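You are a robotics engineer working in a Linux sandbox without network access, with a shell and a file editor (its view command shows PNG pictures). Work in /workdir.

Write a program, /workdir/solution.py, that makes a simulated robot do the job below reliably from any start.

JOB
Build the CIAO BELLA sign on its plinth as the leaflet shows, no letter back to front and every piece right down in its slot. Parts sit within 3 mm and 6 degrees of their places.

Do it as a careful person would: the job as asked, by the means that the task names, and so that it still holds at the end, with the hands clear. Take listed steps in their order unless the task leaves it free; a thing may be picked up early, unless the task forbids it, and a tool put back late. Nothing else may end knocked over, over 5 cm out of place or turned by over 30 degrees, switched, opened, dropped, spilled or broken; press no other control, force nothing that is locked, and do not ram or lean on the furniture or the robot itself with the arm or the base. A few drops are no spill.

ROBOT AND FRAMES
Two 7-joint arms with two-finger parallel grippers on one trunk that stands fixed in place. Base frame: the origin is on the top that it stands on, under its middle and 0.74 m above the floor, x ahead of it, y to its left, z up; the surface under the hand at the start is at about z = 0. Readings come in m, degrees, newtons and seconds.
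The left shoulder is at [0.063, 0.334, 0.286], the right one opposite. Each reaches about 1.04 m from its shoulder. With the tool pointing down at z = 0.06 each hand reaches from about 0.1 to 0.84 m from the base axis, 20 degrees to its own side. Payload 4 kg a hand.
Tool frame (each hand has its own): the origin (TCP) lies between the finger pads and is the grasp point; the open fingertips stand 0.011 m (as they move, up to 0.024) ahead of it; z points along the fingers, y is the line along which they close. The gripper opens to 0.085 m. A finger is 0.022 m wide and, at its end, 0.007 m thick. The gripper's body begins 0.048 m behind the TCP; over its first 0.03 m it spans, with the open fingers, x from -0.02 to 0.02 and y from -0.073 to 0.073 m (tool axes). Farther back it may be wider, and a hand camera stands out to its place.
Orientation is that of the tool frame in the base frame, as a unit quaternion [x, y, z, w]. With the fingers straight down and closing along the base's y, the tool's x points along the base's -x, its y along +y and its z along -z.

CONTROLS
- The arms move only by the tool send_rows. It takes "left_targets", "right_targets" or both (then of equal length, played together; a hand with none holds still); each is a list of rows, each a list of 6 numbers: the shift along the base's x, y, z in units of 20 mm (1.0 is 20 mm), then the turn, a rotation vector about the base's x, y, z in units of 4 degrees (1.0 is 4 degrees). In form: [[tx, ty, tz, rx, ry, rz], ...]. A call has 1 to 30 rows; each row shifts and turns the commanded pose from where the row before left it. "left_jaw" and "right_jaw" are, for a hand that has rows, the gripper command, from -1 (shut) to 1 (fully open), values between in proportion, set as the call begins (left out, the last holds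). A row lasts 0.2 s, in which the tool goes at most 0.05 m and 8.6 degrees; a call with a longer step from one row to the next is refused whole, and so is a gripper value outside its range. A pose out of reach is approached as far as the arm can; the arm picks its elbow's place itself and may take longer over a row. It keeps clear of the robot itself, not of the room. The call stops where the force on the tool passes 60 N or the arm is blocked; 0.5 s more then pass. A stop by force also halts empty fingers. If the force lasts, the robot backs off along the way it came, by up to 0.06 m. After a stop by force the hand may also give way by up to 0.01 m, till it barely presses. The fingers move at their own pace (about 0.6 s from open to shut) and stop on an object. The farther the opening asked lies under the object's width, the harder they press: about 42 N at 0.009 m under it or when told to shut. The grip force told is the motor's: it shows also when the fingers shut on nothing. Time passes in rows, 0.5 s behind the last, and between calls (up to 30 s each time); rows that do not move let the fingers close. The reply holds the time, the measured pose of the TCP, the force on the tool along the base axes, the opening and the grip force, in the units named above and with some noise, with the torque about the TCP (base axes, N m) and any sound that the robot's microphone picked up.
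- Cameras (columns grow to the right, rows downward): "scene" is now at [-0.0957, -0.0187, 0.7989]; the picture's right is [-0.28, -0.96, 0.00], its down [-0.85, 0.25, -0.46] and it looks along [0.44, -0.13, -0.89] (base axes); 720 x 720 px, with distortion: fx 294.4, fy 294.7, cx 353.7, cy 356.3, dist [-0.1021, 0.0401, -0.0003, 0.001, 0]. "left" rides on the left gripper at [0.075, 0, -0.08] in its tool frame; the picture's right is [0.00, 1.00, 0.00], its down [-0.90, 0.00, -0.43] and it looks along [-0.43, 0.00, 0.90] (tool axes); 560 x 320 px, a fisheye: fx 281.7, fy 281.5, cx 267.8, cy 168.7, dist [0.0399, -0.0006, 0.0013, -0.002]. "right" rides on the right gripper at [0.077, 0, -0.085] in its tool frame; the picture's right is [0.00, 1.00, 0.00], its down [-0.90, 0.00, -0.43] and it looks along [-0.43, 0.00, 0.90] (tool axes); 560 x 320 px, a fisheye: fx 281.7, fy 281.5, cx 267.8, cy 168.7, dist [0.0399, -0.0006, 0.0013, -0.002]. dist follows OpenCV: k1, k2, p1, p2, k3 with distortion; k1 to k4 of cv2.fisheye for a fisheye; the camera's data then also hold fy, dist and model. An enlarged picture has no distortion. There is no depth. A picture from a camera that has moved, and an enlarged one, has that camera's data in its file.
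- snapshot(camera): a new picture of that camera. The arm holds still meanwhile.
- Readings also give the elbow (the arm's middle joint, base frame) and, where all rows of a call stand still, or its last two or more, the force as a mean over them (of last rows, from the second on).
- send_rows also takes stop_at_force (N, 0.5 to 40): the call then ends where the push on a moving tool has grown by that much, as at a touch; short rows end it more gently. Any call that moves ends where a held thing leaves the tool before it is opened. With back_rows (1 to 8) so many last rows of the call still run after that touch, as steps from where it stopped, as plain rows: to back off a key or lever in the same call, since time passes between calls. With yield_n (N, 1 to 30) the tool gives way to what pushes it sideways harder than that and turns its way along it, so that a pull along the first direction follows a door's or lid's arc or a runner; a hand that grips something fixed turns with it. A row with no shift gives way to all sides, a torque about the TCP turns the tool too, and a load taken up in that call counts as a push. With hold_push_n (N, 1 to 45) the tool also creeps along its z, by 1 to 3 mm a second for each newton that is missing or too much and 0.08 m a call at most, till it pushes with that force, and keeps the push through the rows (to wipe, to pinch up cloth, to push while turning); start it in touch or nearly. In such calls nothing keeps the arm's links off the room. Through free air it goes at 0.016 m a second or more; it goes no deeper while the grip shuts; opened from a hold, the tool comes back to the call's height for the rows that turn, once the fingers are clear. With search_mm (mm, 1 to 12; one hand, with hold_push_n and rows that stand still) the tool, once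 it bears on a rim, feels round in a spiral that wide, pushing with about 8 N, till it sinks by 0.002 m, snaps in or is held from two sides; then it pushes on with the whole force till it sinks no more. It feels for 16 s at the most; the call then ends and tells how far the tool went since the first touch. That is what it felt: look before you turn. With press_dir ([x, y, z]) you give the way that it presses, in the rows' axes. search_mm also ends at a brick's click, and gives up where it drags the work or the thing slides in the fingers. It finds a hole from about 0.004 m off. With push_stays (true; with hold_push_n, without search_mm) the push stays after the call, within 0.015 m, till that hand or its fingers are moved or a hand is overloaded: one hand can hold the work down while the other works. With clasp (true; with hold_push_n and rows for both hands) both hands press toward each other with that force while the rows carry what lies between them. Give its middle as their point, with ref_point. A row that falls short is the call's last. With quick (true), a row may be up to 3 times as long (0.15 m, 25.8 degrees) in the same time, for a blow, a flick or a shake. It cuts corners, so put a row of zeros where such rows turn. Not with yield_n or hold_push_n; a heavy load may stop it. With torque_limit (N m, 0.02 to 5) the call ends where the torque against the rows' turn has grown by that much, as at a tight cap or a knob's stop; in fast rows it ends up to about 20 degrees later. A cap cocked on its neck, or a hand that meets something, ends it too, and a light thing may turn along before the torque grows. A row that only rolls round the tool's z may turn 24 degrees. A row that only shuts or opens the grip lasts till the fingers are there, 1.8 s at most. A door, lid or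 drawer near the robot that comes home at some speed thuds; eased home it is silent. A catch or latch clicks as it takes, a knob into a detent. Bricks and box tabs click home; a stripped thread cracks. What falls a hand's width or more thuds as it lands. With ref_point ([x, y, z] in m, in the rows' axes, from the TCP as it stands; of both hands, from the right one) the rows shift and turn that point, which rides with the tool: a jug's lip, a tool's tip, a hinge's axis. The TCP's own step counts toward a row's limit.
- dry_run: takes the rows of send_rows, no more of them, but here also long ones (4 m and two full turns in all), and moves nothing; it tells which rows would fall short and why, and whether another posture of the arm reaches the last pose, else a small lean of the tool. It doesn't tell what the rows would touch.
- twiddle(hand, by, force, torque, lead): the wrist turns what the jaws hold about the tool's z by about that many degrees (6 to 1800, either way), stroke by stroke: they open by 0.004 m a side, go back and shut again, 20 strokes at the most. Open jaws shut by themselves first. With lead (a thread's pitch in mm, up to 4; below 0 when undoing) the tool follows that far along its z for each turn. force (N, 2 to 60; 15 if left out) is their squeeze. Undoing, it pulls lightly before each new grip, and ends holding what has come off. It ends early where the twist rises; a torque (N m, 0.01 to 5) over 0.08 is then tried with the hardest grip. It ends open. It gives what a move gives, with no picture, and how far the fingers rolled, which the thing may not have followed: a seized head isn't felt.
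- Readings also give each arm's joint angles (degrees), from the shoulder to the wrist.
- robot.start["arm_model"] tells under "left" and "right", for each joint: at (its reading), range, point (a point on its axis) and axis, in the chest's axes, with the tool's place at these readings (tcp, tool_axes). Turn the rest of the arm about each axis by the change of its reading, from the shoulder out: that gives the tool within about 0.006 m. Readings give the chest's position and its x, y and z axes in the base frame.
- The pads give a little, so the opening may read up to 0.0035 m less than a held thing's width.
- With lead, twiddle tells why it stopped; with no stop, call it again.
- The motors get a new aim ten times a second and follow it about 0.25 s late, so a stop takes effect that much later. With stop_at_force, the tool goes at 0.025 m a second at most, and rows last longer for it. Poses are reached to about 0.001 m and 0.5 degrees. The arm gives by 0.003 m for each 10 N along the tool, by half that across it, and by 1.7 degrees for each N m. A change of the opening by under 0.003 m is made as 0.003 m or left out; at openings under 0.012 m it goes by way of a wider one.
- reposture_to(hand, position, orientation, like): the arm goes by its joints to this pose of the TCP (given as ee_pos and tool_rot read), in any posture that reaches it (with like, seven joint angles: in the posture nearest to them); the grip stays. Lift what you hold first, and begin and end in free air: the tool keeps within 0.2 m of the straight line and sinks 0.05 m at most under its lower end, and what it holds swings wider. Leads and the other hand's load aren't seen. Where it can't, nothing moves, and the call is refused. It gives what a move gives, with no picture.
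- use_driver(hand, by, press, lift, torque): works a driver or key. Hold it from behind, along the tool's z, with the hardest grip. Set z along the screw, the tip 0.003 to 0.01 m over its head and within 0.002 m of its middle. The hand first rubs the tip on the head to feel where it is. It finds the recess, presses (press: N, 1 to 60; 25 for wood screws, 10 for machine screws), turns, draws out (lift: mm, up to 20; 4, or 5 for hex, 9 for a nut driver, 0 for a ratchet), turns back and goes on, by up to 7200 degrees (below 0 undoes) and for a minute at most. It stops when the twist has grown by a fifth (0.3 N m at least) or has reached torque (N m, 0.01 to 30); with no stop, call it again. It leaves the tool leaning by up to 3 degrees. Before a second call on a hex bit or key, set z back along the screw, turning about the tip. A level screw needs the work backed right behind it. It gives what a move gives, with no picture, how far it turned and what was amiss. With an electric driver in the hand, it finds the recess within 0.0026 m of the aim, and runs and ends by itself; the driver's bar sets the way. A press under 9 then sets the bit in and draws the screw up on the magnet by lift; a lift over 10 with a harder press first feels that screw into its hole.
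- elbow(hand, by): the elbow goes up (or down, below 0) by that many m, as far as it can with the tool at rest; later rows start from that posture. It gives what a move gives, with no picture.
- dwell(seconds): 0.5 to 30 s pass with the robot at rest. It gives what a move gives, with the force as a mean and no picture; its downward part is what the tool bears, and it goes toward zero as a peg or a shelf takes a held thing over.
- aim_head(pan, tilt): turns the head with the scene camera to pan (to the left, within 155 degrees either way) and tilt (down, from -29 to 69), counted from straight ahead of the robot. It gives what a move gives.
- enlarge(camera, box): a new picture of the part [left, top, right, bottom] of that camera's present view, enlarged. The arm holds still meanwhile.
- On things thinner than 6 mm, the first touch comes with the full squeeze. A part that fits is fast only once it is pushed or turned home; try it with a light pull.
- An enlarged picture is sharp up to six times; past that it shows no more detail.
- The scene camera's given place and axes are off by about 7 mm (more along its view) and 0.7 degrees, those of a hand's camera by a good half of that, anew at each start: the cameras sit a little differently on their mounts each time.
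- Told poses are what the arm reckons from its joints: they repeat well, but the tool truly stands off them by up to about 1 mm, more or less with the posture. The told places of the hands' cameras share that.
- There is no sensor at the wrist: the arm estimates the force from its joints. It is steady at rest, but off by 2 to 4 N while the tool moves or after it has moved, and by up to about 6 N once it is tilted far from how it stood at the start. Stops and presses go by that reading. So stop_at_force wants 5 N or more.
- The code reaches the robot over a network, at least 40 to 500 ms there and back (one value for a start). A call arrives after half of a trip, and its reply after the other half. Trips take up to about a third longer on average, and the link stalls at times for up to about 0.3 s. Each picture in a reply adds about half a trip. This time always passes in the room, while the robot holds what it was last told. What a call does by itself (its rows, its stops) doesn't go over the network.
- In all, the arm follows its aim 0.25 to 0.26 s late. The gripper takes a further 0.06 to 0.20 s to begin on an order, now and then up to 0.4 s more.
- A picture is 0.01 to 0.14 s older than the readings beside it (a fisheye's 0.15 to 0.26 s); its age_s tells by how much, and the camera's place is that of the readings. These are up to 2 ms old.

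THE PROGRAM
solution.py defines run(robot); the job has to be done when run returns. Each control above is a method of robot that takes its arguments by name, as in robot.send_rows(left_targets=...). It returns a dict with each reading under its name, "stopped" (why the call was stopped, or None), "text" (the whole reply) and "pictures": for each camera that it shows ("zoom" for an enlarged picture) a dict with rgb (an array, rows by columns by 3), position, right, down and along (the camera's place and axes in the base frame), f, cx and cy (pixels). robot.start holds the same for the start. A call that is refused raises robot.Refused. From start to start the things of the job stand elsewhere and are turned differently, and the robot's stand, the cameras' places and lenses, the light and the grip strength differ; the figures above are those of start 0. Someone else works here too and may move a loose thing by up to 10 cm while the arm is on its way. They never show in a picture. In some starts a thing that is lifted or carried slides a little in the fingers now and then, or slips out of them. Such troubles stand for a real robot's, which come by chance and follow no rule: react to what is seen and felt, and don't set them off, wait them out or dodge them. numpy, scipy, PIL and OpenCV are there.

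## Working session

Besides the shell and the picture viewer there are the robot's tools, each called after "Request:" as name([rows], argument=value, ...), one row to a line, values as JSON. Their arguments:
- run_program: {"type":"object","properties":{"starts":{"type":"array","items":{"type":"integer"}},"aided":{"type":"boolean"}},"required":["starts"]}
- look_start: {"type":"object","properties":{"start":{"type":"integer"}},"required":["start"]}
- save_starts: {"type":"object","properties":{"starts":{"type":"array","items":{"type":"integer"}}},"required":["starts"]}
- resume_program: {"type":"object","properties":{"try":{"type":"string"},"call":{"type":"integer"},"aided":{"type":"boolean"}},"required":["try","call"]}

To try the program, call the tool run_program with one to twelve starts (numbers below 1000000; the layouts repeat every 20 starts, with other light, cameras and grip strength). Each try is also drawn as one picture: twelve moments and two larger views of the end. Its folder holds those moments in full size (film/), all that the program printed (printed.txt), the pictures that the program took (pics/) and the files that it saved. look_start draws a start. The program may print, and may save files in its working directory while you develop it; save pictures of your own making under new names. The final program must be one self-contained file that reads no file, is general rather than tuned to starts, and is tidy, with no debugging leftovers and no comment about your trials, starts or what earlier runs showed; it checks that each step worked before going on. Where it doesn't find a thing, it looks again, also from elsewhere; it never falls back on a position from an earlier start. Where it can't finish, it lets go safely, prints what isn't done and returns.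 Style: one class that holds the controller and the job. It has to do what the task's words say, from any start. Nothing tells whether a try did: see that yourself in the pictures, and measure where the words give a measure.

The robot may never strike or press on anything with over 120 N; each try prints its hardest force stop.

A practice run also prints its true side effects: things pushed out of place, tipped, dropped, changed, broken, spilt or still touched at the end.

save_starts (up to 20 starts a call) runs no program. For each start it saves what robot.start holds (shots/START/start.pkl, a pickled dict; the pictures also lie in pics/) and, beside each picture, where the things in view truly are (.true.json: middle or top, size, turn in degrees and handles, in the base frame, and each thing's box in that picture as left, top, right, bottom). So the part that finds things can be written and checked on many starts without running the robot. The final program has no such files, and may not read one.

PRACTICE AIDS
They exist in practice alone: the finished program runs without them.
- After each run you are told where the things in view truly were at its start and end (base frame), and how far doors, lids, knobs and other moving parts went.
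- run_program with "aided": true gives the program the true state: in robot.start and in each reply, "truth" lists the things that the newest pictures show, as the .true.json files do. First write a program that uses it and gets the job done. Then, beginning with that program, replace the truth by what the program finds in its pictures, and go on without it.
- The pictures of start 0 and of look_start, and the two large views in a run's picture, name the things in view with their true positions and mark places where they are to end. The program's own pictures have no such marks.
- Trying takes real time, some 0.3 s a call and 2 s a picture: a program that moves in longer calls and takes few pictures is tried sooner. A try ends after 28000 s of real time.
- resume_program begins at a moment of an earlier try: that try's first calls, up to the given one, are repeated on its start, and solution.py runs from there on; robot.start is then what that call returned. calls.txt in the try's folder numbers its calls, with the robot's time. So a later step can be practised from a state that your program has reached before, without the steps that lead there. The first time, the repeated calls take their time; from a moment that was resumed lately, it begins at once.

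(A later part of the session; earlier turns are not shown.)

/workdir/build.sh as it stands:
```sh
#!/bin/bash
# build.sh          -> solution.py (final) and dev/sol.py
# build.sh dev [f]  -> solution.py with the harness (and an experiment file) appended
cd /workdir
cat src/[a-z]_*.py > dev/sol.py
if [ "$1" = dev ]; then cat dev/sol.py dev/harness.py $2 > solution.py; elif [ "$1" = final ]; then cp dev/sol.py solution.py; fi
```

View /workdir/pics/a.png

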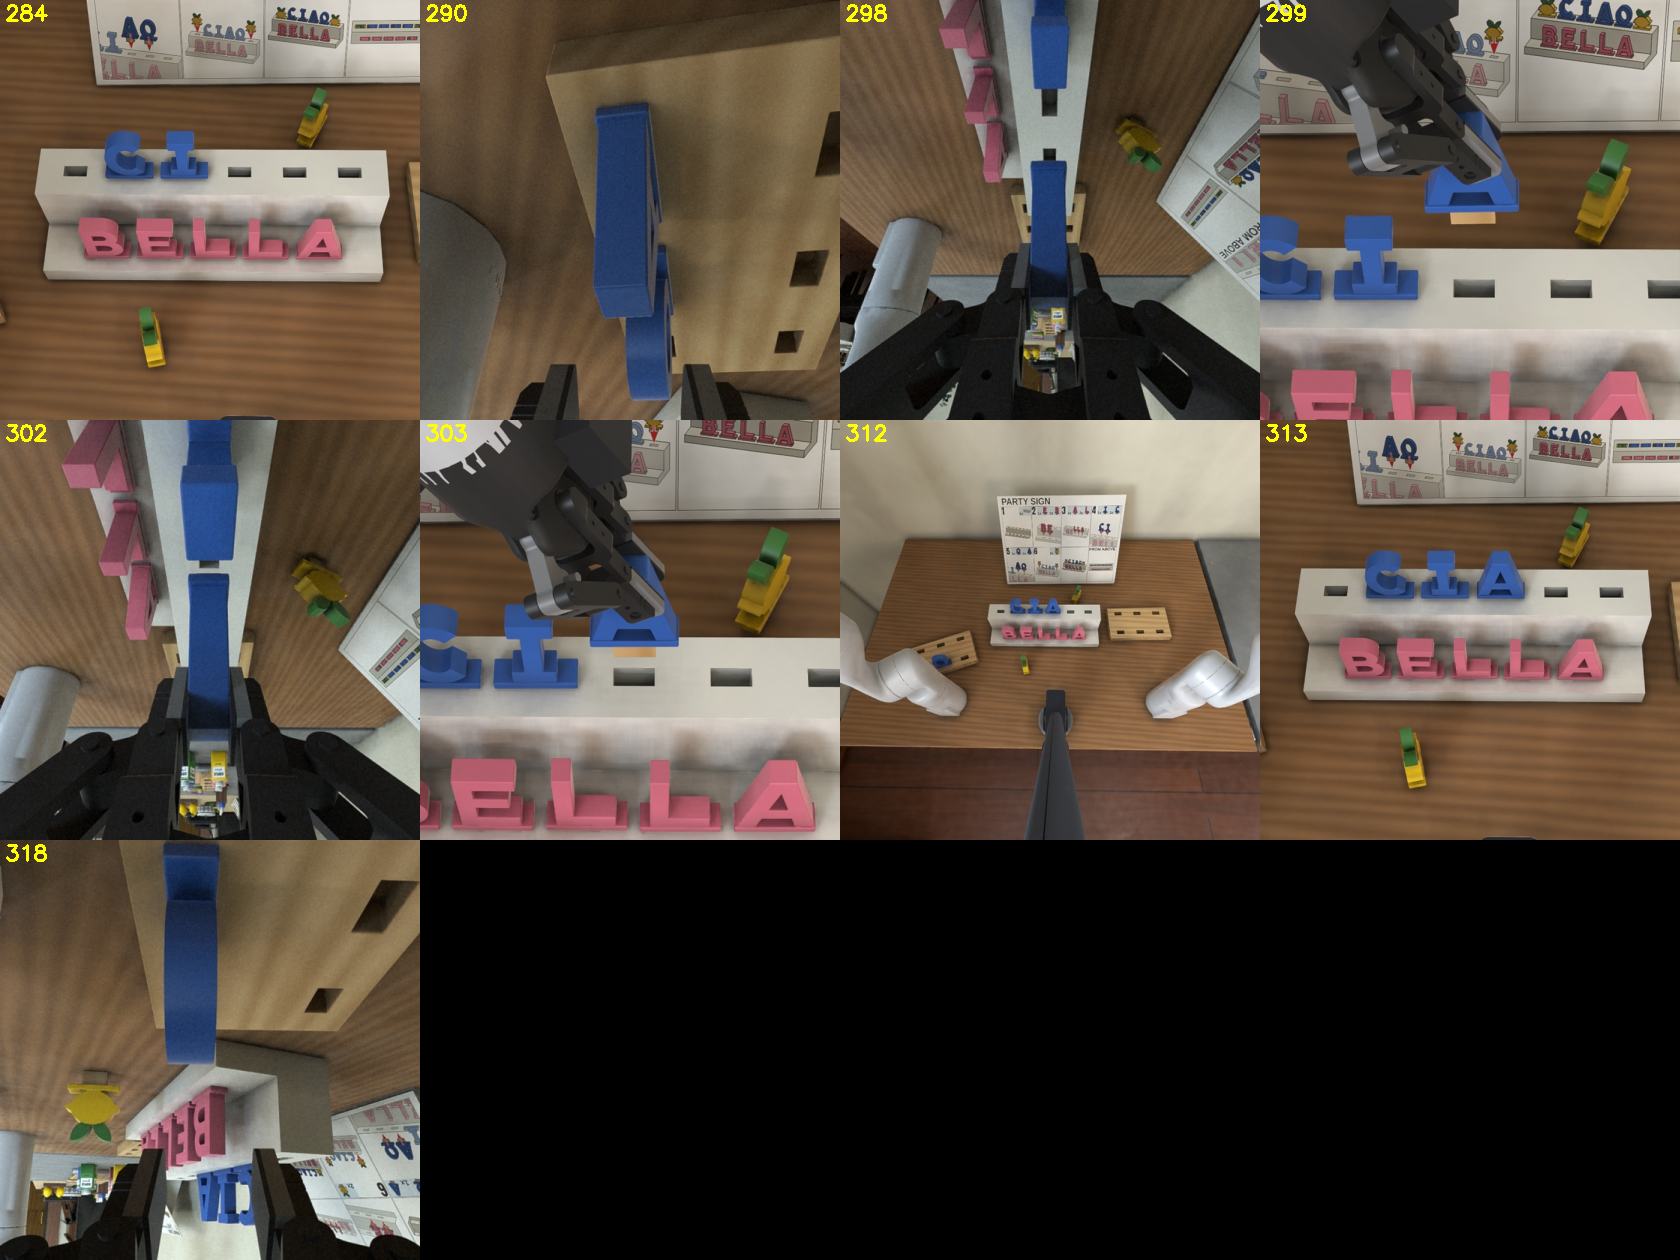

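```bash
cd /workdir && cp solution.py dev/final_v8.py && cat dev/harness.py && sed -n '/def refit/,/^    def [a-z_]*(self.*):$/p' src/c_vision.py src/d_search.py | head -60; grep -n "def loose_guesses" -A32 src/*.py
```

```text
# ---------------------------------------------------------------- development harness
import pickle as _pk, time as _time, os as _os, functools as _ft, traceback as _tb, random as _rnd
np.set_printoptions(precision=3, suppress=True, linewidth=170)
_os.makedirs('dbg', exist_ok=True)
_S = SimpleNamespace(b=None, n=0, t0=_time.time(), calls=0, cpu0=_time.process_time(), views=[], rgb={}, truth=None, limit=1500)
_print = print; _LOG = open('log.txt', 'w')
def _log(*a): _print('[%d %.0fs]' % (_S.calls, _S.b.state.get('clock', 0)), *a, flush=True, file=_LOG)
def print(*a): _log(*a); _print(*a, flush=True)
def _p(pose): return '(%.1f %.1f %.1f h%.1f l%.1f)' % (*(pose[:3, 3] * 1e3), heading(pose), lean(pose))
def _pc(p): return '%s%s %s d%.2f s%.2f' % (p.kind, '' if getattr(p, 'sure', 0) else '?', _p(p.pose), getattr(p, 'doubt', -1), getattr(p, 'shown', -1))
class _Abort(Exception): pass
class _Robot:
    def __init__(s, r): s._r = r; s.start = r.start; s.Refused = r.Refused
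    def __getattr__(s, name):
        def call(**k):
            _S.calls += 1
            if _S.b and _S.b.state['clock'] > _S.limit: raise _Abort('time limit of the harness')
            try: r = getattr(s._r, name)(**k)
            except s.Refused as e: _log('REFUSED', name, e); raise
            if name == 'dry_run' and 'fall short' in r['text']: _log('dry', r['text'][:260])
            if r.get('stopped') and 'changed by as much' not in r['stopped']: _log('stop:', r['stopped'][:110])
            if 'truth' in r: _S.truth = r['truth']
            if name == 'elbow': _log('elbow', k, r[k['hand'] + '_joint angles'], r[k['hand'] + '_elbow'], r['clock'])
            return r
        return call
def _dump(b, tag, **more):
    _S.n += 1
    d = {k: v for k, v in vars(b).items() if k not in ('robot', 'troubles', 'skins', 'models', 'arms', 'wide')}
    d['state'] = {k: v for k, v in b.state.items() if k != 'pictures'}
    d['lens'] = {c: {k: v for k, v in l.items() if k != 'rgb'} for c, l in b.lens.items()}
    models = {id(m): s for s, m in b.models.items()}
    class P(_pk.Pickler):
        def persistent_id(s, o):
            if id(o) in models: return ('model', models[id(o)])
            if isinstance(o, np.ndarray) and o.ndim == 3 and id(o) in _S.rgb: return ('rgb', _S.rgb[id(o)][0])
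            for v in _S.views:
                if o is v.grey: return ('grey', _S.rgb[id(v.rgb)][0])
            if isinstance(o, np.ndarray) and o.ndim == 3 and o.size > 500000: return ('none', 0)
    with open('dbg/%03d_%s.pkl' % (_S.n, tag), 'wb') as f: P(f).dump((d, more))
def _wrap(name):
    def deco(f):
        old = getattr(SignBuilder, name)
        setattr(SignBuilder, name, lambda self, *a, **k: f(self, _ft.partial(old, self, *a, **k), *a, **k))
    return deco
@_wrap('look')
def _(b, go, *a, **k):
    v = go(); v.call = _S.calls; name = 'v%03d' % _S.calls
    cv2.imwrite('dbg/%s.png' % name, v.rgb[..., ::-1].round().astype(np.uint8))
    _S.rgb[id(v.rgb)] = (name, v.rgb); _S.views = _S.views[-8:] + [v]
    for key in [k for k in _S.rgb if not any(id(w.rgb) == k for w in _S.views)]: del _S.rgb[key]
    _dump(b, 'look%03d' % _S.calls, view=v, truth=_S.truth)
    return v
@_wrap('recognise')
def _(b, go, view, spot, kinds, att):
    r = sorted(go(), key=lambda p: p.doubt)
    if r and (r[0].doubt > CLEAR_DOUBT or att != 'upright'): _log('  rec', att, view.camera, view.call, spot, ' | '.join('%s h%.0f l%.0f d%.2f' % (p.kind, heading(p.pose), lean(p.pose), p.doubt) for p in r[:3]))
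    return r
@_wrap('adopt')
def _(b, go, cands, views):
    go(); p = b.pieces[-1]
    _log('  +' if p.sure and lean(p.pose) < 3 else 'ADOPT', views[0].camera, len(views), _pc(p) + ' %s' % (p.slot or '',), 'riv', *['%s %.2f' % (r.kind, r.doubt) for r in p.rivals])
    if not (p.sure and lean(p.pose) < 3): _dump(b, 'ident', piece=p, views=views)
@_wrap('forget')
def _(b, go, p):
    if p is not None: _log('  forget', _pc(p))
    go()
@_wrap('anywhere')
def _(b, go, view, pairs, *a):
    r = go(); _S.any = getattr(_S, 'any', []) + ['%s %.2f' % (_p(r[0]), r[1])]; return r
@_wrap('survey')
def _(b, go):
    _S.any = []
    try: return go()
    finally: _log('survey', *_S.any)
@_wrap('find_holders')
def _(b, go, view):
    old = b.holders; go()
    if len(old) != len(b.holders) or any(min(apart(o, n)[0] for n in b.holders) > .012 for o in old): _log('holders', view.camera, *map(_p, b.holders))
@_wrap('inspect')
def _(b, go, points, *a):
    _log('inspect', points.mean(axis=0)); r = go()
    if r is None: _log('  no vantage')
    return r
@_wrap('calibrate')
def _(b, go):
    _log('table', b.table, 'plinth', _p(b.plinth.pose)); go()
    _log('calibrated', _p(b.plinth.pose), *['%s %s' % (c, (to_twist(e.pose) * 1e3).round(1)) for c, e in b.camera_error.items()])
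    V = _S.views[-8:]; _log('   ', *['%s %.2f' % (v.camera[0], b.agreement(v, b.plinth)) for v in V]); _dump(b, 'cal', views=V)
@_wrap('plans')
def _(b, go, piece, slot):
    t = _time.process_time(); r = go()
    if not r or _time.process_time() - t > 4: _log('plans', len(r), 'cpu %.0f' % (_time.process_time() - t), _pc(piece)); _dump(b, 'plans', piece=piece, slot=slot, views=_S.views[-1:])
    return r
@_wrap('has_way')
def _(b, go, plan):
    r = go()
    if not r: _log('no way', plan.hand)
    return r
@_wrap('approach')
def _(b, go, plan):
    r = go(); _log('APPROACH', r, _pc(plan.piece), plan.hand, 'lean %.0f w%.0f cost %.1f' % (180 - lean(plan.piece.pose @ plan.grasp.pose), plan.grasp.width * 1e3, plan.cost), plan.slot or _p(plan.pose), b.joints(plan.hand).round()); return r
@_wrap('travel')
def _(b, go, hand, goal, *a):
    r = go()
    if not r: _log('travel failed', hand, goal.round(), b.joints(hand).round(), _p(b.tool(hand))); _dump(b, 'travel', hand=hand, goal=goal, views=_S.views[-1:])
    return r
@_wrap('reposture')
def _(b, go, hand, goal):
    q = b.joints(hand); r = go(); _log('reposture', hand, r, q.round(), '->', goal.round()); return r
@_wrap('sight_loose')
def _(b, go, hand, piece):
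    old = piece.pose
    try: go()
    finally: _log('  loose', _pc(piece), 'moved', (to_twist(inv(old) @ piece.pose)[:3] * 1e3).round(1)); _dump(b, 'loose', piece=piece, views=_S.views[-1:], old=old)
@_wrap('sight_held')
def _(b, go, slot=None):
    piece = b.held; hand = piece.hand; old = piece.grip; pl = b.plinth.pose
    try: return go()
    finally:
        d = to_twist(inv(old) @ inv(b.tool(hand)) @ piece.pose); t = ''
        if slot:
            t = 'in slot %s plinth moved %s agree %s' % (_p(inv(b.seat(slot)) @ piece.pose), (to_twist(inv(pl @ slot_pose(*slot)) @ b.seat(slot))[:3] * 1e3).round(1), np.round([b.agreement(v, b.plinth) for v in _S.views[-2:]], 2))
        _log('  held d%.2f slid' % getattr(piece, 'doubt', -1), (d[:3] * 1e3).round(1), np.degrees(d[3:]).round(1), t); _dump(b, 'held', piece=piece, views=_S.views[-2:], slot=slot, hand=hand, old=old)
@_wrap('follow')
def _(b, go, hand, path, opening=None, **o):
    t = b.state['clock']; r = go()
    if (o and (r or 'hold_push_n' in o or o['stop_at_force'] != 10 or b.opening(hand) < .005)) or opening == 0: _log('  follow', *o.values(), 'STOP' * bool(r), 'off', ((b.tool(hand) - path[-1])[:3, 3] * 1e3).round(1), 'F', b.state[hand + '_ft_force'], 'w', b.opening(hand), b.state[hand + '_finger_force'], '%.1fs' % (b.state['clock'] - t))
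    return r
@_wrap('take_stock')
def _(b, go):
    _S.chk = []; go()
    if _S.chk: _log('  check', *_S.chk)
@_wrap('check_seated')
def _(b, go, view, p):
    s = p.slot; go(); _S.chk.append('%s%.2f' % (p.kind.split()[1][0], p.doubt))
    if not p.slot: _log('  UNSEATED', _pc(p), _p(inv(b.seat(s)) @ p.pose)); _dump(b, 'check', views=[view], piece=p)
@_wrap('shows_plinth')
def _(b, go, view):
    r = go()
    if not r: _log('  plinth not shown %.2f' % b.agreement(view, b.plinth))
    return r
@_wrap('attempt')
def _(b, go, step, *a):
    def logged(*a):
        try: step(*a)
        except (ValueError, cv2.error): _log('BUG', _tb.format_exc()); raise
    return go.func(b, logged, *a)
def experiment(b): b.build()
def run(robot):
    b = _S.b = SignBuilder(_Robot(robot))
    try: experiment(b)
    except Exception: _log(_tb.format_exc()); print(_tb.format_exc()[-330:])
    print('real %.0f s, cpu %.0f s' % (_time.time() - _S.t0, _time.process_time() - _S.cpu0))
    def refit(self, views, piece, guesses, benefit=0.03):
        """Fits a piece from one guess after another till it clearly suits some pictures, and
        keeps the best fit. The first guess has some benefit of the doubt."""
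        results = []
        for guess in guesses:
            expect(piece, guess)
            self.fit(views, [piece], [piece], (6, 4, 3, 2, 1.2))
            self.judge(views, piece)
            results.append((piece.doubt + benefit * bool(results), SimpleNamespace(**vars(piece))))
            if piece.doubt < CLEAR_DOUBT:
                break
        expect(piece, min(results, key=lambda result: result[0])[1])

    def matches(self, view, spot, kind, stances):
src/d_search.py:54:    def loose_guesses(self, piece):
src/d_search.py-55-        """Estimates of a loose piece: resting squarely if it seems to, as it was thought to be,
src/d_search.py-56-        and nearer and farther in the picture that it was found in, which tells little of depth."""
src/d_search.py-57-        pose = piece.pose
src/d_search.py-58-        guesses = [(pose, error(6, 8))]
src/d_search.py-59-        if lean(pose) < 3:
src/d_search.py-60-            standing = squared(pose, max(TAB, self.support(pose[:3, 3])))
src/d_search.py-61-            guesses.insert(0, (standing, error((6, 6, 0.3), (0.2, 0.2, 6))))
src/d_search.py-62-        elif is_level(piece):
src/d_search.py-63-            guesses.insert(0, (pose, error((6, 6, 1), (0.5, 0.5, 6))))
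src/d_search.py-64-        nearer = unit(piece.seen_from - middle_of(piece))
src/d_search.py-65-        guesses += [(shift(*depth * MM * nearer) @ pose, error(6, 8))
src/d_search.py-66-                    for depth in (8, -8, 16, -16, 24, -24)]
src/d_search.py-67-        return [on_ground(piece.model, *guess) for guess in guesses]
src/d_search.py-68-
src/d_search.py-69-    def candidates(self, view, spot, colour):
src/d_search.py-70-        """The pieces that a patch of colour might be, the likeliest first. One that is thought to
src/d_search.py-71-        stand elsewhere may have been moved here."""
src/d_search.py-72-        found, unseated = [], KINDS - Counter(piece.kind for piece in self.seated())
src/d_search.py-73-        for attitude in ATTITUDES:
src/d_search.py-74-            kinds = unseated if attitude == "upright" else self.missing()
src/d_search.py-75-            if all(piece.doubt > CLEAR_DOUBT for piece in found):
src/d_search.py-76-                found += self.recognise(
src/d_search.py-77-                    view, spot, [kind for kind in kinds if kind.startswith(colour)], attitude)
src/d_search.py-78-        return sorted(found, key=lambda piece: piece.doubt)
src/d_search.py-79-
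src/d_search.py-80-    def rests_squarely(self, piece):
src/d_search.py-81-        """Whether a piece stands upright, or lies level and cuts into nothing."""
src/d_search.py-82-        things = stacked(self.thing_solids() + self.holder_solids())
src/d_search.py-83-        gap = least_gap(things, moved(piece.pose, piece.model.hull))
src/d_search.py-84-        return lean(piece.pose) < 3 or (is_level(piece) and gap > -0.004)
src/d_search.py-85-
src/d_search.py-86-    def adopt(self, candidates, views):
```

```bash
cd /workdir && ./build.sh dev
```

```text
(no output)
```

Request:
run_program(starts=[919191,931,951,936], aided=true)

```text
start 919191: the program ran to its end; ended at 701 s after 373 calls; force stops 0; side effects: none; picture: runs/031_start919191/film.png
truly, at the start (base frame, m): pink b letter middle [0.301, -0.293, 0.046], turned -88.0 degrees; pink e letter middle [0.209, 0.309, 0.046], turned 113.0 degrees; pink l letter middle [0.374, -0.223, 0.046], turned -88.0 degrees; pink l letter middle [0.252, 0.401, 0.046], turned 113.0 degrees; pink a letter middle [0.377, -0.359, 0.046], turned -88.0 degrees; wooden lemon middle [0.443, -0.074, 0.036], turned -26.0 degrees; blue c letter middle [0.278, 0.338, 0.046], turned 113.0 degrees; blue i letter middle [0.299, -0.225, 0.046], turned -88.0 degrees; blue a letter middle [0.156, 0.434, 0.046], turned -67.0 degrees; blue o letter middle [0.183, 0.372, 0.046], turned -67.0 degrees; wooden lemon middle [0.171, 0.101, 0.036], turned -168.0 degrees; leaflet middle [0.617, -0.015, 0.133], turned -89.0 degrees; slotted letter holder middle [0.338, -0.292, 0.011], turned -88.0 degrees; stepped sign plinth middle [0.308, 0.04, 0.046], turned -90.0 degrees; slotted letter holder middle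 [0.217, 0.386, 0.011], turned -67.0 degrees
truly, at the end (base frame, m): pink b letter middle [0.275, 0.156, 0.05], turned -90.0 degrees; pink e letter middle [0.275, 0.098, 0.05], turned -91.0 degrees; pink l letter middle [0.275, 0.04, 0.05], turned -90.0 degrees; pink l letter middle [0.275, -0.018, 0.05], turned -90.0 degrees; pink a letter middle [0.275, -0.076, 0.05], turned -90.0 degrees; wooden lemon middle [0.337, 0.185, 0.112], turned 90.0 degrees; blue c letter middle [0.337, 0.127, 0.116], turned -91.0 degrees; blue i letter middle [0.337, 0.069, 0.116], turned -90.0 degrees; blue a letter middle [0.337, 0.011, 0.116], turned -90.0 degrees; blue o letter middle [0.337, -0.047, 0.116], turned -90.0 degrees; wooden lemon middle [0.337, -0.105, 0.112], turned 90.0 degrees; square green bottle middle [0.264, -0.835, 0.05], turned -70.0 degrees; slotted letter holder middle [0.214, 0.385, 0.011], turned -68.0 degrees; square yellow bottle middle [0.369, -0.835, 0.05], turned -82.0 degrees; square blue bottle middle [0.264, -0.925, 0.05], turned -102.0 degrees
The sign is built.
real 1159 s, cpu 155 s

start 931: the program ran to its end; ended at 834 s after 383 calls; force stops 0; side effects: none; picture: runs/031_start931/film.png
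truly, at the start (base frame, m): pink b letter middle [0.301, -0.293, 0.046], turned -88.0 degrees; pink e letter middle [0.209, 0.309, 0.046], turned 113.0 degrees; pink l letter middle [0.374, -0.223, 0.046], turned -88.0 degrees; pink l letter middle [0.252, 0.401, 0.046], turned 113.0 degrees; pink a letter middle [0.377, -0.359, 0.046], turned -88.0 degrees; wooden lemon middle [0.443, -0.074, 0.036], turned -26.0 degrees; blue c letter middle [0.278, 0.338, 0.046], turned 113.0 degrees; blue i letter middle [0.299, -0.225, 0.046], turned -88.0 degrees; blue a letter middle [0.156, 0.434, 0.046], turned -67.0 degrees; blue o letter middle [0.183, 0.372, 0.046], turned -67.0 degrees; wooden lemon middle [0.171, 0.101, 0.036], turned -168.0 degrees; stepped sign plinth middle [0.308, 0.04, 0.046], turned -90.0 degrees; slotted letter holder middle [0.338, -0.292, 0.011], turned -88.0 degrees; leaflet middle [0.617, -0.015, 0.133], turned -89.0 degrees
truly, at the end (base frame, m): pink b letter middle [0.275, 0.156, 0.05], turned -90.0 degrees; pink e letter middle [0.275, 0.098, 0.05], turned -90.0 degrees; pink l letter middle [0.275, 0.04, 0.05], turned -90.0 degrees; pink l letter middle [0.275, -0.018, 0.05], turned -90.0 degrees; pink a letter middle [0.275, -0.076, 0.05], turned -90.0 degrees; wooden lemon middle [0.337, 0.185, 0.112], turned 90.0 degrees; blue c letter middle [0.337, 0.127, 0.116], turned -90.0 degrees; blue i letter middle [0.337, 0.069, 0.116], turned -90.0 degrees; blue a letter middle [0.337, 0.011, 0.116], turned -90.0 degrees; blue o letter middle [0.337, -0.047, 0.116], turned -91.0 degrees; wooden lemon middle [0.337, -0.105, 0.112], turned 90.0 degrees; square green bottle middle [0.264, -0.835, 0.05], turned -70.0 degrees; slotted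 letter holder middle [0.217, 0.386, 0.011], turned -67.0 degrees; square yellow bottle middle [0.369, -0.835, 0.05], turned -82.0 degrees; square blue bottle middle [0.264, -0.925, 0.05], turned -102.0 degrees
The sign is built.
real 1356 s, cpu 209 s

start 951: the program ran to its end; ended at 707 s after 367 calls; force stops 0; side effects: none; picture: runs/031_start951/film.png
truly, at the start (base frame, m): pink b letter middle [0.301, -0.293, 0.046], turned -88.0 degrees; pink e letter middle [0.209, 0.309, 0.046], turned 113.0 degrees; pink l letter middle [0.374, -0.223, 0.046], turned -88.0 degrees; pink l letter middle [0.252, 0.401, 0.046], turned 113.0 degrees; pink a letter middle [0.377, -0.359, 0.046], turned -88.0 degrees; wooden lemon middle [0.443, -0.074, 0.036], turned -26.0 degrees; blue c letter middle [0.278, 0.338, 0.046], turned 113.0 degrees; blue i letter middle [0.299, -0.225, 0.046], turned -88.0 degrees; blue a letter middle [0.156, 0.434, 0.046], turned -67.0 degrees; blue o letter middle [0.183, 0.372, 0.046], turned -67.0 degrees; wooden lemon middle [0.171, 0.101, 0.036], turned -168.0 degrees; stepped sign plinth middle [0.308, 0.04, 0.046], turned -90.0 degrees; leaflet middle [0.617, -0.015, 0.133], turned -89.0 degrees; slotted letter holder middle [0.338, -0.292, 0.011], turned -88.0 degrees
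truly, at the end (base frame, m): pink b letter middle [0.275, 0.156, 0.05], turned -90.0 degrees; pink e letter middle [0.275, 0.098, 0.05], turned -90.0 degrees; pink l letter middle [0.275, 0.04, 0.05], turned -90.0 degrees; pink l letter middle [0.275, -0.018, 0.05], turned -90.0 degrees; pink a letter middle [0.275, -0.076, 0.05], turned -90.0 degrees; wooden lemon middle [0.337, 0.185, 0.112], turned 90.0 degrees; blue c letter middle [0.337, 0.127, 0.116], turned -91.0 degrees; blue i letter middle [0.337, 0.069, 0.116], turned -90.0 degrees; blue a letter middle [0.337, 0.011, 0.116], turned -90.0 degrees; blue o letter middle [0.337, -0.047, 0.116], turned -90.0 degrees; wooden lemon middle [0.337, -0.105, 0.112], turned 90.0 degrees; square green bottle middle [0.264, -0.835, 0.05], turned -70.0 degrees; slotted letter holder middle [0.215, 0.386, 0.011], turned -67.0 degrees; square yellow bottle middle [0.369, -0.835, 0.05], turned -82.0 degrees; square blue bottle middle [0.264, -0.925, 0.05], turned -102.0 degrees
The sign is built.
real 1166 s, cpu 156 s

start 936: the program ran to its end; ended at 817 s after 362 calls; force stops 0; side effects: none; picture: runs/031_start936/film.png
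truly, at the start (base frame, m): pink b letter middle [0.241, -0.137, 0.046], turned -81.0 degrees; pink e letter middle [0.175, 0.505, 0.046], turned 114.0 degrees; pink l letter middle [0.304, -0.058, 0.046], turned -81.0 degrees; pink l letter middle [0.216, 0.598, 0.046], turned 114.0 degrees; pink a letter middle [0.326, -0.192, 0.046], turned -81.0 degrees; wooden lemon middle [0.416, -0.042, 0.036], turned 84.0 degrees; blue c letter middle [0.244, 0.536, 0.046], turned 114.0 degrees; blue i letter middle [0.23, -0.07, 0.046], turned -81.0 degrees; blue a letter middle [0.119, 0.629, 0.046], turned -66.0 degrees; blue o letter middle [0.147, 0.567, 0.046], turned -66.0 degrees; wooden lemon middle [0.336, 0.6, 0.036], turned 151.0 degrees; slotted letter holder middle [0.182, 0.583, 0.011], turned -66.0 degrees; leaflet middle [0.502, 0.237, 0.133], turned -91.0 degrees; stepped sign plinth middle [0.308, 0.24, 0.046], turned -90.0 degrees; slotted letter holder middle [0.278, -0.131, 0.011], turned -81.0 degrees
truly, at the end (base frame, m): pink b letter middle [0.275, 0.356, 0.05], turned -90.0 degrees; pink e letter middle [0.275, 0.298, 0.05], turned -90.0 degrees; pink l letter middle [0.275, 0.24, 0.05], turned -91.0 degrees; pink l letter middle [0.275, 0.182, 0.05], turned -90.0 degrees; pink a letter middle [0.275, 0.124, 0.05], turned -90.0 degrees; wooden lemon middle [0.337, 0.095, 0.112], turned -90.0 degrees; blue c letter middle [0.337, 0.327, 0.116], turned -90.0 degrees; blue i letter middle [0.337, 0.269, 0.116], turned -89.0 degrees; blue a letter middle [0.337, 0.211, 0.116], turned -90.0 degrees; blue o letter middle [0.337, 0.153, 0.116], turned -90.0 degrees; wooden lemon middle [0.337, 0.385, 0.112], turned -90.0 degrees; square green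 bottle middle [0.264, -0.635, 0.05], turned -70.0 degrees; square blue bottle middle [0.264, -0.725, 0.05], turned -102.0 degrees; slotted letter holder middle [0.182, 0.583, 0.011], turned -66.0 degrees; square yellow bottle middle [0.369, -0.635, 0.05], turned -82.0 degrees; square pink bottle middle [0.369, -0.725, 0.05], turned -87.0 degrees
The sign is built.
real 1364 s, cpu 249 s
```

```bash
cd /workdir && for s in 919191 931 951; do echo == $s; grep -n "blue A\|blue O" runs/031_start$s/log.txt | cut -c1-190; done; echo; grep -h "  loose" runs/031_start*/log.txt | cut -c1-130 | awk '{print $4,$5,$6,$7,$8,$9,$10,$11,$12,$13,$14,$15,$16,$17}' | head -60
```

```text
== 919191
18:[51 93s]   + scene 1 blue C (278.9 337.1 19.9 h113.1 l0.2) d0.11 s0.98  riv blue O 0.30 blue I 0.49
19:[52 93s]   + scene 1 blue O (182.9 370.4 20.6 h113.2 l0.2) d0.12 s0.93  riv blue C 0.32 blue C 0.33
22:[56 93s]   rec upright left 56 [0.147 0.457 0.05 ] blue A h105 l0 d0.45 | blue C h105 l0 d0.49 | blue O h104 l0 d0.53
23:[56 93s]   rec fallen left 56 [0.147 0.457 0.05 ] blue A h104 l3 d0.35 | blue A h106 l51 d0.35 | blue A h103 l51 d0.42
24:[56 93s]   rec leaning left 56 [0.147 0.457 0.05 ] blue A h104 l3 d0.20 | blue A h108 l56 d0.29 | blue A h-81 l128 d0.36
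25:[56 93s]   + left 1 blue A (152.6 428.8 15.9 h104.2 l2.6) d0.20 s0.96  riv blue A 0.29 blue A 0.35
113:[249 474s] APPROACH True blue A (152.6 428.8 15.9 h104.2 l2.6) d0.20 s0.96 left lean 33 w16 cost 2.8 ('high', 3) [-75.  21.   2. 135. -16.  55. -15.]
114:[250 474s]   loose blue A (153.8 431.9 20.0 h106.8 l1.8) d0.11 s0.81 moved [ 2.7 -1.7  4.2]
124:[275 520s] APPROACH True blue O (182.9 370.4 20.6 h113.2 l0.2) d0.12 s0.93 left lean 52 w16 cost 5.5 (380.0 360.0 16.0 h90.0 l0.0) [-80.  33.   7. 139. -27.  61.   0.]
125:[276 520s]   loose blue O (178.7 371.6 21.8 h112.3 l0.0) d0.08 s0.99 moved [2.8 3.5 1.2]
132:[297 553s] APPROACH True blue O (379.3 359.1 16.0 h90.0 l0.0) d0.07 s0.92 left lean 0 w16 cost 1.2 ('high', 4) [-21.  18. -19. 123.  10.  40. -95.]
133:[298 553s]   loose blue O (379.3 359.8 16.0 h90.1 l0.0) d0.06 s0.98 moved [ 0.8  0.  -0. ]
== 931
18:[48 96s]   + scene 1 blue C (277.2 338.1 20.7 h113.4 l0.3) d0.15 s0.98  riv blue O 0.32 blue C 0.49
19:[48 96s]   + scene 1 blue O (181.1 371.0 21.1 h113.5 l0.2) d0.14 s0.92  riv blue C 0.36 blue C 0.37
22:[52 96s]   rec upright left 52 [0.152 0.432 0.05 ] blue A h115 l0 d0.45 | blue I h116 l0 d0.67 | blue C h107 l0 d0.70
23:[52 96s]   rec fallen left 52 [0.152 0.432 0.05 ] blue A h113 l1 d0.61 | blue A h73 l51 d0.74 | blue A h-111 l106 d0.78
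24:[52 96s]   rec leaning left 52 [0.152 0.432 0.05 ] blue A h114 l2 d0.52 | blue A h74 l28 d0.57 | blue A h-61 l117 d0.69
25:[52 96s] ADOPT left 1 blue A? (156.2 432.9 19.5 h114.5 l0.0) d0.45 s0.81  riv blue A 0.57 blue I 0.67
27:[56 130s]   rec upright left 56 [0.156 0.433 0.051] blue A h112 l0 d0.49 | blue I h114 l0 d0.61 | blue O h112 l0 d0.66
28:[56 130s]   rec fallen left 56 [0.156 0.433 0.051] blue A h110 l1 d0.56 | blue A h-74 l106 d0.73 | blue A h-71 l106 d0.76
29:[56 130s]   rec leaning left 56 [0.156 0.433 0.051] blue A h114 l16 d0.59 | blue A h-60 l138 d0.66 | blue A h-97 l133 d0.70
30:[57 130s]   rec upright left 57 [0.159 0.436 0.05 ] blue A h105 l0 d0.47 | blue O h109 l0 d0.66 | blue C h108 l0 d0.67
31:[57 130s]   rec fallen left 57 [0.159 0.436 0.05 ] blue A h112 l3 d0.67 | blue A h-66 l107 d0.68 | blue A h-76 l106 d0.70
32:[57 130s]   rec leaning left 57 [0.159 0.436 0.05 ] blue A h111 l16 d0.55 | blue A h-69 l138 d0.56 | blue A h-86 l146 d0.62
33:[57 130s] ADOPT left 1 blue A? (159.3 435.0 18.6 h105.3 l0.3) d0.47 s0.86  riv blue A 0.56 blue A 0.62
36:[62 170s]   + left 2 blue A (159.2 433.0 21.5 h111.9 l2.0) d0.27 s0.89  riv blue O 0.50 blue A 0.55
131:[256 566s] plans 3 cpu 5 blue A (159.2 433.0 21.5 h111.9 l2.0) d0.27 s0.89
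132:[259 580s] APPROACH True blue A (159.2 433.0 21.5 h111.9 l2.0) d0.27 s0.89 left lean 33 w16 cost 2.9 ('high', 3) [-83.  20.   2. 137. -19.  55. -10.]
133:[260 580s]   loose blue A (155.8 432.9 21.9 h113.7 l0.1) d0.06 s0.69 moved [1.1 3.1 0.5]
143:[285 631s] APPROACH True blue O (181.1 371.0 21.1 h113.5 l0.2) d0.14 s0.92 left lean 52 w16 cost 5.4 (380.0 380.0 16.0 h90.0 l0.0) [-81.  33.   6. 139. -27.  61.  -1.]
144:[286 631s]   loose blue O (182.2 370.8 21.9 h113.4 l0.1) d0.04 s0.96 moved [-0.6 -0.9  0.8]
151:[307 674s] APPROACH True blue O (380.6 381.3 16.0 h90.0 l0.0) d0.21 s0.90 left lean 0 w16 cost 1.2 ('high', 4) [-24.  18. -18. 123.   9.  40. -90.]
152:[308 674s]   loose blue O (380.0 380.1 16.0 h89.9 l0.0) d0.13 s0.97 moved [-1.2  0.6  0. ]
== 951
19:[50 97s]   + scene 1 blue C (278.8 338.6 20.5 h113.1 l0.2) d0.13 s0.98  riv blue O 0.30 blue I 0.48
20:[50 97s]   + scene 1 blue O (182.6 371.4 21.5 h113.5 l0.1) d0.11 s0.93  riv blue C 0.30 blue C 0.33
23:[54 97s]   rec upright left 54 [0.15 0.45 0.05] blue A h106 l0 d0.45 | blue C h105 l0 d0.48 | blue I h105 l0 d0.50
24:[54 97s]   rec fallen left 54 [0.15 0.45 0.05] blue A h106 l3 d0.32 | blue A h-77 l106 d0.38 | blue A h108 l52 d0.47
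25:[54 97s]   rec leaning left 54 [0.15 0.45 0.05] blue A h105 l2 d0.20 | blue A h-79 l127 d0.31 | blue A h101 l74 d0.43
26:[54 97s]   + left 1 blue A (153.2 431.3 14.3 h105.3 l2.4) d0.20 s0.97  riv blue A 0.31 blue A 0.38
111:[241 471s] plans 3 cpu 4 blue A (153.2 431.3 14.3 h105.3 l2.4) d0.20 s0.97
113:[245 486s] APPROACH True blue A (153.2 431.3 14.3 h105.3 l2.4) d0.20 s0.97 left lean 32 w16 cost 2.8 ('high', 3) [-74.  21.   4. 136. -17.  55. -15.]
114:[246 486s]   loose blue A (153.6 433.0 20.1 h108.0 l1.8) d0.06 s0.78 moved [ 1.5 -0.6  5.9]
124:[271 534s] APPROACH True blue O (182.6 371.4 21.5 h113.5 l0.1) d0.11 s0.93 left lean 52 w16 cost 5.4 (340.0 490.0 16.0 h120.0 l0.0) [-78.  33.  11. 139. -28.  62.   2.]
125:[272 534s]   loose blue O (180.3 372.5 21.9 h113.0 l0.1) d0.08 s0.98 moved [1.9 1.7 0.4]
132:[293 569s] APPROACH True blue O (339.6 490.1 16.0 h120.0 l0.0) d0.13 s0.92 left lean 0 w16 cost 1.3 ('high', 4) [-33.  17.  -4. 123.   2.  40. -92.]
133:[294 569s]   loose blue O (339.9 490.6 16.0 h119.8 l0.0) d0.02 s0.99 moved [ 0.4 -0.5 -0. ]

pink B (300.6 -293.8 21.9 h-88.1 l0.1) d0.02 s0.79 moved [-1.1 -0.2 1.7] 
pink E (208.3 307.7 21.9 h112.8 l0.1) d0.09 s0.79 moved [ 0.8 0.7 -0.1]
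pink L (372.6 -223.7 21.9 h-88.4 l0.2) d0.10 s1.00 moved [-0.3 -0.1 0.5] 
pink L (250.9 399.6 22.0 h112.0 l0.1) d0.05 s0.97 moved [1. 0.6 1.2] 
pink A (376.8 -359.7 22.0 h92.0 l0.1) d0.10 s1.00 moved [1.6 1.5 2.4] 
blue C (276.2 338.6 21.5 h112.8 l4.4) d0.01 s0.98 moved [2.5 1.9 1.6] 
blue I (298.9 -225.8 21.9 h91.3 l0.0) d0.09 s0.98 moved [1.9 1.5 4.7] 
blue A (153.8 431.9 20.0 h106.8 l1.8) d0.11 s0.81 moved [ 2.7 -1.7 4.2]
blue O (178.7 371.6 21.8 h112.3 l0.0) d0.08 s0.99 moved [2.8 3.5 1.2] 
blue O (379.3 359.8 16.0 h90.1 l0.0) d0.06 s0.98 moved [ 0.8 0. -0.
yellow lemon (443.4 -74.4 16.1 h153.8 l0.0) d0.07 s0.85 moved [-1.9 -1.8 -1.1] 
yellow lemon (169.8 99.0 16.1 h12.4 l0.2) d0.10 s0.83 moved [-0.9 0.2 -0.5] 
pink B (300.4 -291.2 22.0 h-88.3 l0.1) d0.05 s0.79 moved [-2.3 -2.3 1.6] 
pink E (210.1 307.3 21.9 h113.2 l0.1) d0.09 s0.83 moved [-1.1 -2.2 -0.9] 
pink L (374.7 -222.5 21.9 h-88.4 l0.1) d0.11 s1.00 moved [0.5 0.6 0.2] 
pink L (253.4 397.9 22.0 h113.3 l0.0) d0.07 s0.89 moved [-2.9 -3. 0. ]
pink A (378.4 -359.1 22.0 h91.5 l0.1) d0.03 s1.00 moved [0. 2.1 2.1] 
blue C (279.1 337.4 22.0 h113.3 l0.1) d0.13 s0.99 moved [-1.4 -1.5 1.3] 
blue I (298.6 -223.4 21.9 h91.6 l0.1) d0.17 s0.99 moved [3.1 3.6 4.9] 
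blue A (155.8 432.9 21.9 h113.7 l0.1) d0.06 s0.69 moved [1.1 3.1 0.5] 
blue O (182.2 370.8 21.9 h113.4 l0.1) d0.04 s0.96 moved [-0.6 -0.9 0.8] 
blue O (380.0 380.1 16.0 h89.9 l0.0) d0.13 s0.97 moved [-1.2 0.6 0. ]
yellow lemon (441.7 -72.9 16.2 h154.1 l0.1) d0.04 s0.94 moved [ 0.1 -0.2 -1.1]
yellow lemon (172.2 100.4 16.0 h12.7 l0.1) d0.09 s0.90 moved [ 1.8 0.8 -0.9]
pink B (240.6 -136.3 22.0 h-81.0 l0.1) d0.08 s0.89 moved [-0.6 -0.8 1.6] 
pink E (175.7 505.2 22.1 h114.1 l0.0) d0.07 s1.00 moved [-1.4 -0.4 0.6] 
pink L (305.8 -56.2 21.9 h-80.9 l0.2) d0.10 s1.00 moved [-0.5 2.6 -1.2] 
pink L (216.5 597.6 22.0 h114.3 l0.0) d0.02 s0.81 moved [-4.3 6.8 7.1] 
pink A (328.3 -190.8 21.9 h98.9 l0.0) d0.06 s1.00 moved [ 0.6 -2. 1.
blue C (244.5 534.7 22.0 h114.2 l0.1) d0.10 s0.98 moved [-3.7 5.7 5.5] 
blue I (229.9 -69.7 21.9 h99.0 l0.1) d0.09 s0.98 moved [0.7 1.8 4.8] 
blue A (119.8 629.3 21.9 h114.2 l0.0) d0.12 s0.93 moved [0. 1.1 0.4] 
blue O (147.9 567.2 22.0 h114.2 l0.1) d0.10 s0.96 moved [0.1 1. 1.3] 
yellow lemon (336.9 599.2 16.1 h150.3 l0.1) d0.06 s0.96 moved [ 0.6 1.1 -0.6]
yellow lemon (415.2 -43.0 16.1 h84.1 l0.1) d0.11 s0.91 moved [-0.9 -0.4 -0.8] 
pink B (301.6 -292.7 21.9 h-88.1 l0.1) d0.00 s0.81 moved [-0.7 -0.9 1.5] 
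pink E (209.7 308.6 22.0 h113.2 l0.1) d0.08 s0.80 moved [ 0.3 -0.8 -0.8]
pink L (374.3 -221.6 21.9 h-88.0 l0.2) d0.11 s1.00 moved [-0.8 -0.2 0.5] 
pink L (252.2 400.5 22.0 h113.3 l0.1) d0.07 s0.99 moved [ 0. -1.1 0.4]
pink A (378.0 -359.0 22.0 h91.2 l0.1) d0.08 s1.00 moved [0.3 2. 1.7] 
blue C (278.9 337.8 22.0 h113.1 l0.0) d0.13 s0.98 moved [-0.7 0.3 1.5] 
blue I (300.4 -224.6 21.9 h91.5 l0.0) d0.14 s0.99 moved [1.5 1.3 4.3] 
blue A (153.6 433.0 20.1 h108.0 l1.8) d0.06 s0.78 moved [ 1.5 -0.6 5.9]
blue O (180.3 372.5 21.9 h113.0 l0.1) d0.08 s0.98 moved [1.9 1.7 0.4] 
blue O (339.9 490.6 16.0 h119.8 l0.0) d0.02 s0.99 moved [ 0.4 -0.5 -0.
yellow lemon (443.9 -72.9 16.1 h154.0 l0.0) d0.11 s0.84 moved [-1.4 -1.2 -1.1] 
yellow lemon (171.8 100.9 16.1 h12.6 l0.0) d0.08 s0.85 moved [ 0.3 0.6 -0.1]
```

```bash
cd /workdir && sed -n 86,104p src/d_search.py; cat dev/off.py | head -60; ls runs/031_start919191/dbg | grep -i "loose\|look250"; grep -n "    def fit" -A62 src/c_vision.py
```

```text
    def adopt(self, candidates, views):
        """Adds the likeliest of some candidates. It is sure if no other piece or pose suits the
        pictures nearly as well, and if it rests squarely or has been seen from two sides."""
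        best, *rest = sorted(candidates, key=lambda piece: piece.doubt)
        best.rivals = [piece for piece in rest if piece.kind != best.kind
                       or turned(best.model, piece.pose, best.pose) > 25][:2]
        square = self.rests_squarely(best)
        best.sure = (best.doubt < min([SURE_DOUBT] + [piece.doubt - 0.07 for piece in best.rivals])
                     and best.shown > 0.6 and (square or len(views) > 1))
        best.views = [] if best.sure and square else views
        if best.sure and self.loose(best.kind) and not self.missing()[best.kind]:
            self.forget(self.loose(best.kind)[0])
        for kind, slot in LEAFLET_ORDER:
            if best.sure and kind == best.kind and self.is_seated(best, slot):
                best.slot = slot
        self.pieces.append(best)

    def reconsider(self, view, piece):
        """Fits old and new candidates for a piece in doubt to a new picture and the earlier ones,
import sys,pickle,json,time
sys.path[:0]=['/workdir','/workdir/dev']
from sol import *
from mont import mont
np.set_printoptions(precision=3,suppress=True,linewidth=160)
class Fake:
    class Refused(Exception): pass
    def __init__(s,start): s.start=start
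    def dry_run(s,**k): return {'text':'every row is in reach'}
def builder(n): return SignBuilder(Fake(pickle.load(open(f'/workdir/shots/{n%20}/start.pkl','rb'))))
def truth(n):
    T={}
    for c in ['scene','left','right']:
        for t in json.load(open(f'/workdir/shots/{n%20}/pics/000_{c}.true.json'))['things']: T[(t['name'],tuple(t['centre']))]=t
    return list(T.values())
def kind_of(t):
    w=t['name'].split()
    return 'yellow lemon' if 'lemon' in w else f'{w[0]} {w[1].upper()}' if w[-1]=='letter' else None
def true_pieces(b,T):
    out=[]
    for t in T:
        k=kind_of(t)
        if k:
            pose=shift(*t['centre'][:2],t['foot_top_z'][0]+TAB)@turn('z',t['yaw'])
            if t['centre'][2]<.012: pose=shift(*t['centre'][:2],.009)@turn('z',t['yaw'])@turn('x',-90)@shift(z=-.0205)
            out.append(SimpleNamespace(**vars(estimate(pose,error((3,3,1),(.3,.3,3)))),kind=k,colour=k.split()[0],model=b.models[k.split()[1]],slot=None,sure=True,views=[],rivals=[]))
    return out
def as_view(p,camera=None):
    return SimpleNamespace(camera=camera or p['cam'],told=told_pose(p),error=estimate(np.eye(4),error(.4,.06)),f=p['f'],centre=np.array([p['cx'],p['cy']]),solids=[box(np.eye(4),(5,5,5),(6,6,6))],rgb=cv2.GaussianBlur(p['rgb'].astype(np.float32),(0,0),.8),grey=np.ones(p['rgb'].shape[:2]))
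def load_png(f,camera):
    p=json.load(open(f[:-4]+'.json')); p['rgb']=cv2.imread(f)[...,::-1]; return as_view(p,camera)
def overlay(b,view,things,text='',zoom=1):
    im=np.ascontiguousarray(view.rgb[...,::-1]).clip(0,255).astype(np.uint8)
    im=cv2.resize(im,None,fx=zoom,fy=zoom,interpolation=cv2.INTER_CUBIC)
    for th in things:
        m=b.match_edges(view,th,1.2*MM)
        if not len(m.point): continue
        miss=np.sum(moved(inv(b.eye(view))@th.pose,m.point)*m.plane,axis=1)
        for u,f,e in zip(b.project(view,moved(th.pose,m.point)),m.found,miss):
            cv2.circle(im,tuple(int(v) for v in np.rint(((u+.5)*zoom-.5)*8)),10,(0,0,255) if not f else (0,255,0) if abs(e)<.3*MM+.3*m.pixel else (0,255,255),-1,cv2.LINE_AA,3)
    for i,t in enumerate(text.split('\n')): cv2.putText(im,t,(5,20+20*i),0,.6,(255,255,255),2)
    return im
def true_world(n):
    b=builder(n); T=truth(n)
    pl=[t for t in T if 'plinth' in t['name']][0]
    b.plinth=SimpleNamespace(**vars(estimate(shift(*pl['centre'][:2])@turn('z',pl['yaw']),error((10,10,1),(.3,.3,3)))),model=plinth_model(),colour='white')
    lf=[t for t in T if 'leaflet' in t['name']][0]
    b.leaflet=shift(*lf['centre'][:2])@turn('z',lf['yaw'])@shift(y=-.0965)
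    x,y=pl['centre'][:2]
    b.table=SimpleNamespace(far=x+.457,left=y+.63,right=y-.63)
    b.pieces=true_pieces(b,T)
    b.holders=[shift(*t['centre'][:2])@turn('z',t['yaw']) for t in T if 'holder' in t['name']]
    return b

def load(f):
    import os,re
    n=int(re.search(r'start(\d+)',f).group(1)); b=builder(n)
    class U(pickle.Unpickler):
        def find_class(s,m,n): return Fake.Refused if n=='Refused' else super().find_class(m,n)
        def persistent_load(s,pid):
031_loose.pkl
041_loose.pkl
051_loose.pkl
061_loose.pkl
071_loose.pkl
081_loose.pkl
091_loose.pkl
100_look250.pkl
101_loose.pkl
111_loose.pkl
121_loose.pkl
131_loose.pkl
141_loose.pkl
143:    def fit(self, views, things, free, reaches):
144-        """Corrects the free estimates till the things lie on their edges in the pictures.
145-        The reaches (mm) say how far the edges are sought, round after round."""
146-        for reach in np.array(reaches) * MM:
147-            self.carry_along()
148-            sightings = [(view, thing, match) for view, thing in product(views, things)
149-                         for match in self.all_matches(view, thing, reach)]
150-            for tolerance in reach * np.array([0.8, 0.4, 0.25]):
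151-                strays = [item.weight @ to_twist(inv(item.prior) @ item.pose) for item in free]
152-                equations = [(block_diag(*(item.weight for item in free)), np.concatenate(strays))]
153-                equations += [self.edge_equations(*seen, free, tolerance) for seen in sightings]
154-                slopes, misses = map(np.concatenate, zip(*equations))
155-                steps = np.linalg.solve(slopes.T @ slopes, -slopes.T @ misses)
156-                for item, step in zip(free, steps.reshape(-1, 6)):
157-                    item.pose = item.pose @ from_twist(step)
158-        self.carry_along()
159-
160-    def agreement(self, view, thing):
161-        """The share of a thing's visible edge points that lie on an edge in a picture."""
162-        close = []
163-        for match in self.all_matches(view, thing, 1.2 * MM):
164-            miss = dot(moved(inv(self.eye(view)) @ thing.pose, match.point), match.plane)
165-            close.extend(match.found & (np.abs(miss) < 0.5 * MM + 0.5 * match.pixel))
166-        return sum(close) / max(len(close), 25)
167-
168-    # Finding the table, the plinth, the leaflet and the holders.
169-
170-    def from_above(self, view, image, xs, ys, height):
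171-        """An image laid out over the points of a level grid, with NaN where they are hidden."""
172-        grid = np.stack(np.broadcast_arrays(xs[:, None], ys, height), axis=-1)
173-        coarse = grid[1::3, 1::3]
174-        seen = self.in_sight(view, coarse.reshape(-1, 3)).reshape(coarse.shape[:2])
175-        seen = cv2.resize(seen.astype(np.uint8), grid.shape[1::-1], interpolation=cv2.INTER_NEAREST)
176-        return np.where(seen, sampled(image, self.project(view, grid), np.nan), np.nan)
177-
178-    def best_place(self, view, pairs, low, high, headings, cell, taken=()):
179-        """The pose on the table, between two corners, at which the first point of each pair looks
180-        whiter than the second, and the share of pairs for which it does."""
181-        pad = int(norm(pairs[..., :2], axis=-1).max() / cell) + 2
182-        counts = (np.subtract(high, low) / cell).astype(int) + 1
183-        xs, ys = (start + np.arange(-pad, count + pad) * cell for start, count in zip(low, counts))
184-        whiteness = np.log(view.rgb.min(axis=2) + 10)
185-        heights = pairs[..., 2].round(4)
186-        layers = {z: self.from_above(view, whiteness, xs, ys, z + 0.0005)
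187-                  for z in np.unique(heights)}
188-        places = np.stack(np.broadcast_arrays(xs[pad:-pad, None], ys[pad:-pad], 0), axis=-1)
189-        vacant = np.all([norm(places - pose[:3, 3], axis=2) > 0.125 for pose in taken], axis=0)
190-        results = []
191-        for angle in headings:
192-            score = np.zeros(counts, np.float32)
193-            cells = np.rint(moved(turn("z", angle), pairs)[..., :2] / cell).astype(int) + pad
194-            for pair, levels in zip(cells, heights):
195-                white, dark = (layers[z][i:i + counts[0], j:j + counts[1]]
196-                               for (i, j), z in zip(pair, levels))
197-                score += cv2.patchNaNs(white - dark, 0).clip(-0.2, 0.4)
198-            score = cv2.GaussianBlur(score, (0, 0), 0.8) * vacant / 0.4 / len(pairs)
199-            best = np.unravel_index(np.argmax(score), counts)
200-            results.append((shift(*places[best]) @ turn("z", angle), score[best]))
201-        return max(results, key=lambda result: result[1])
202-
203-    def anywhere(self, view, pairs, headings, cell, taken=()):
204-        low, high = (0.05, self.table.right + 0.05), (self.table.far - 0.1, self.table.left - 0.05)
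205-        return self.best_place(view, pairs, low, high, headings, cell, taken)
```

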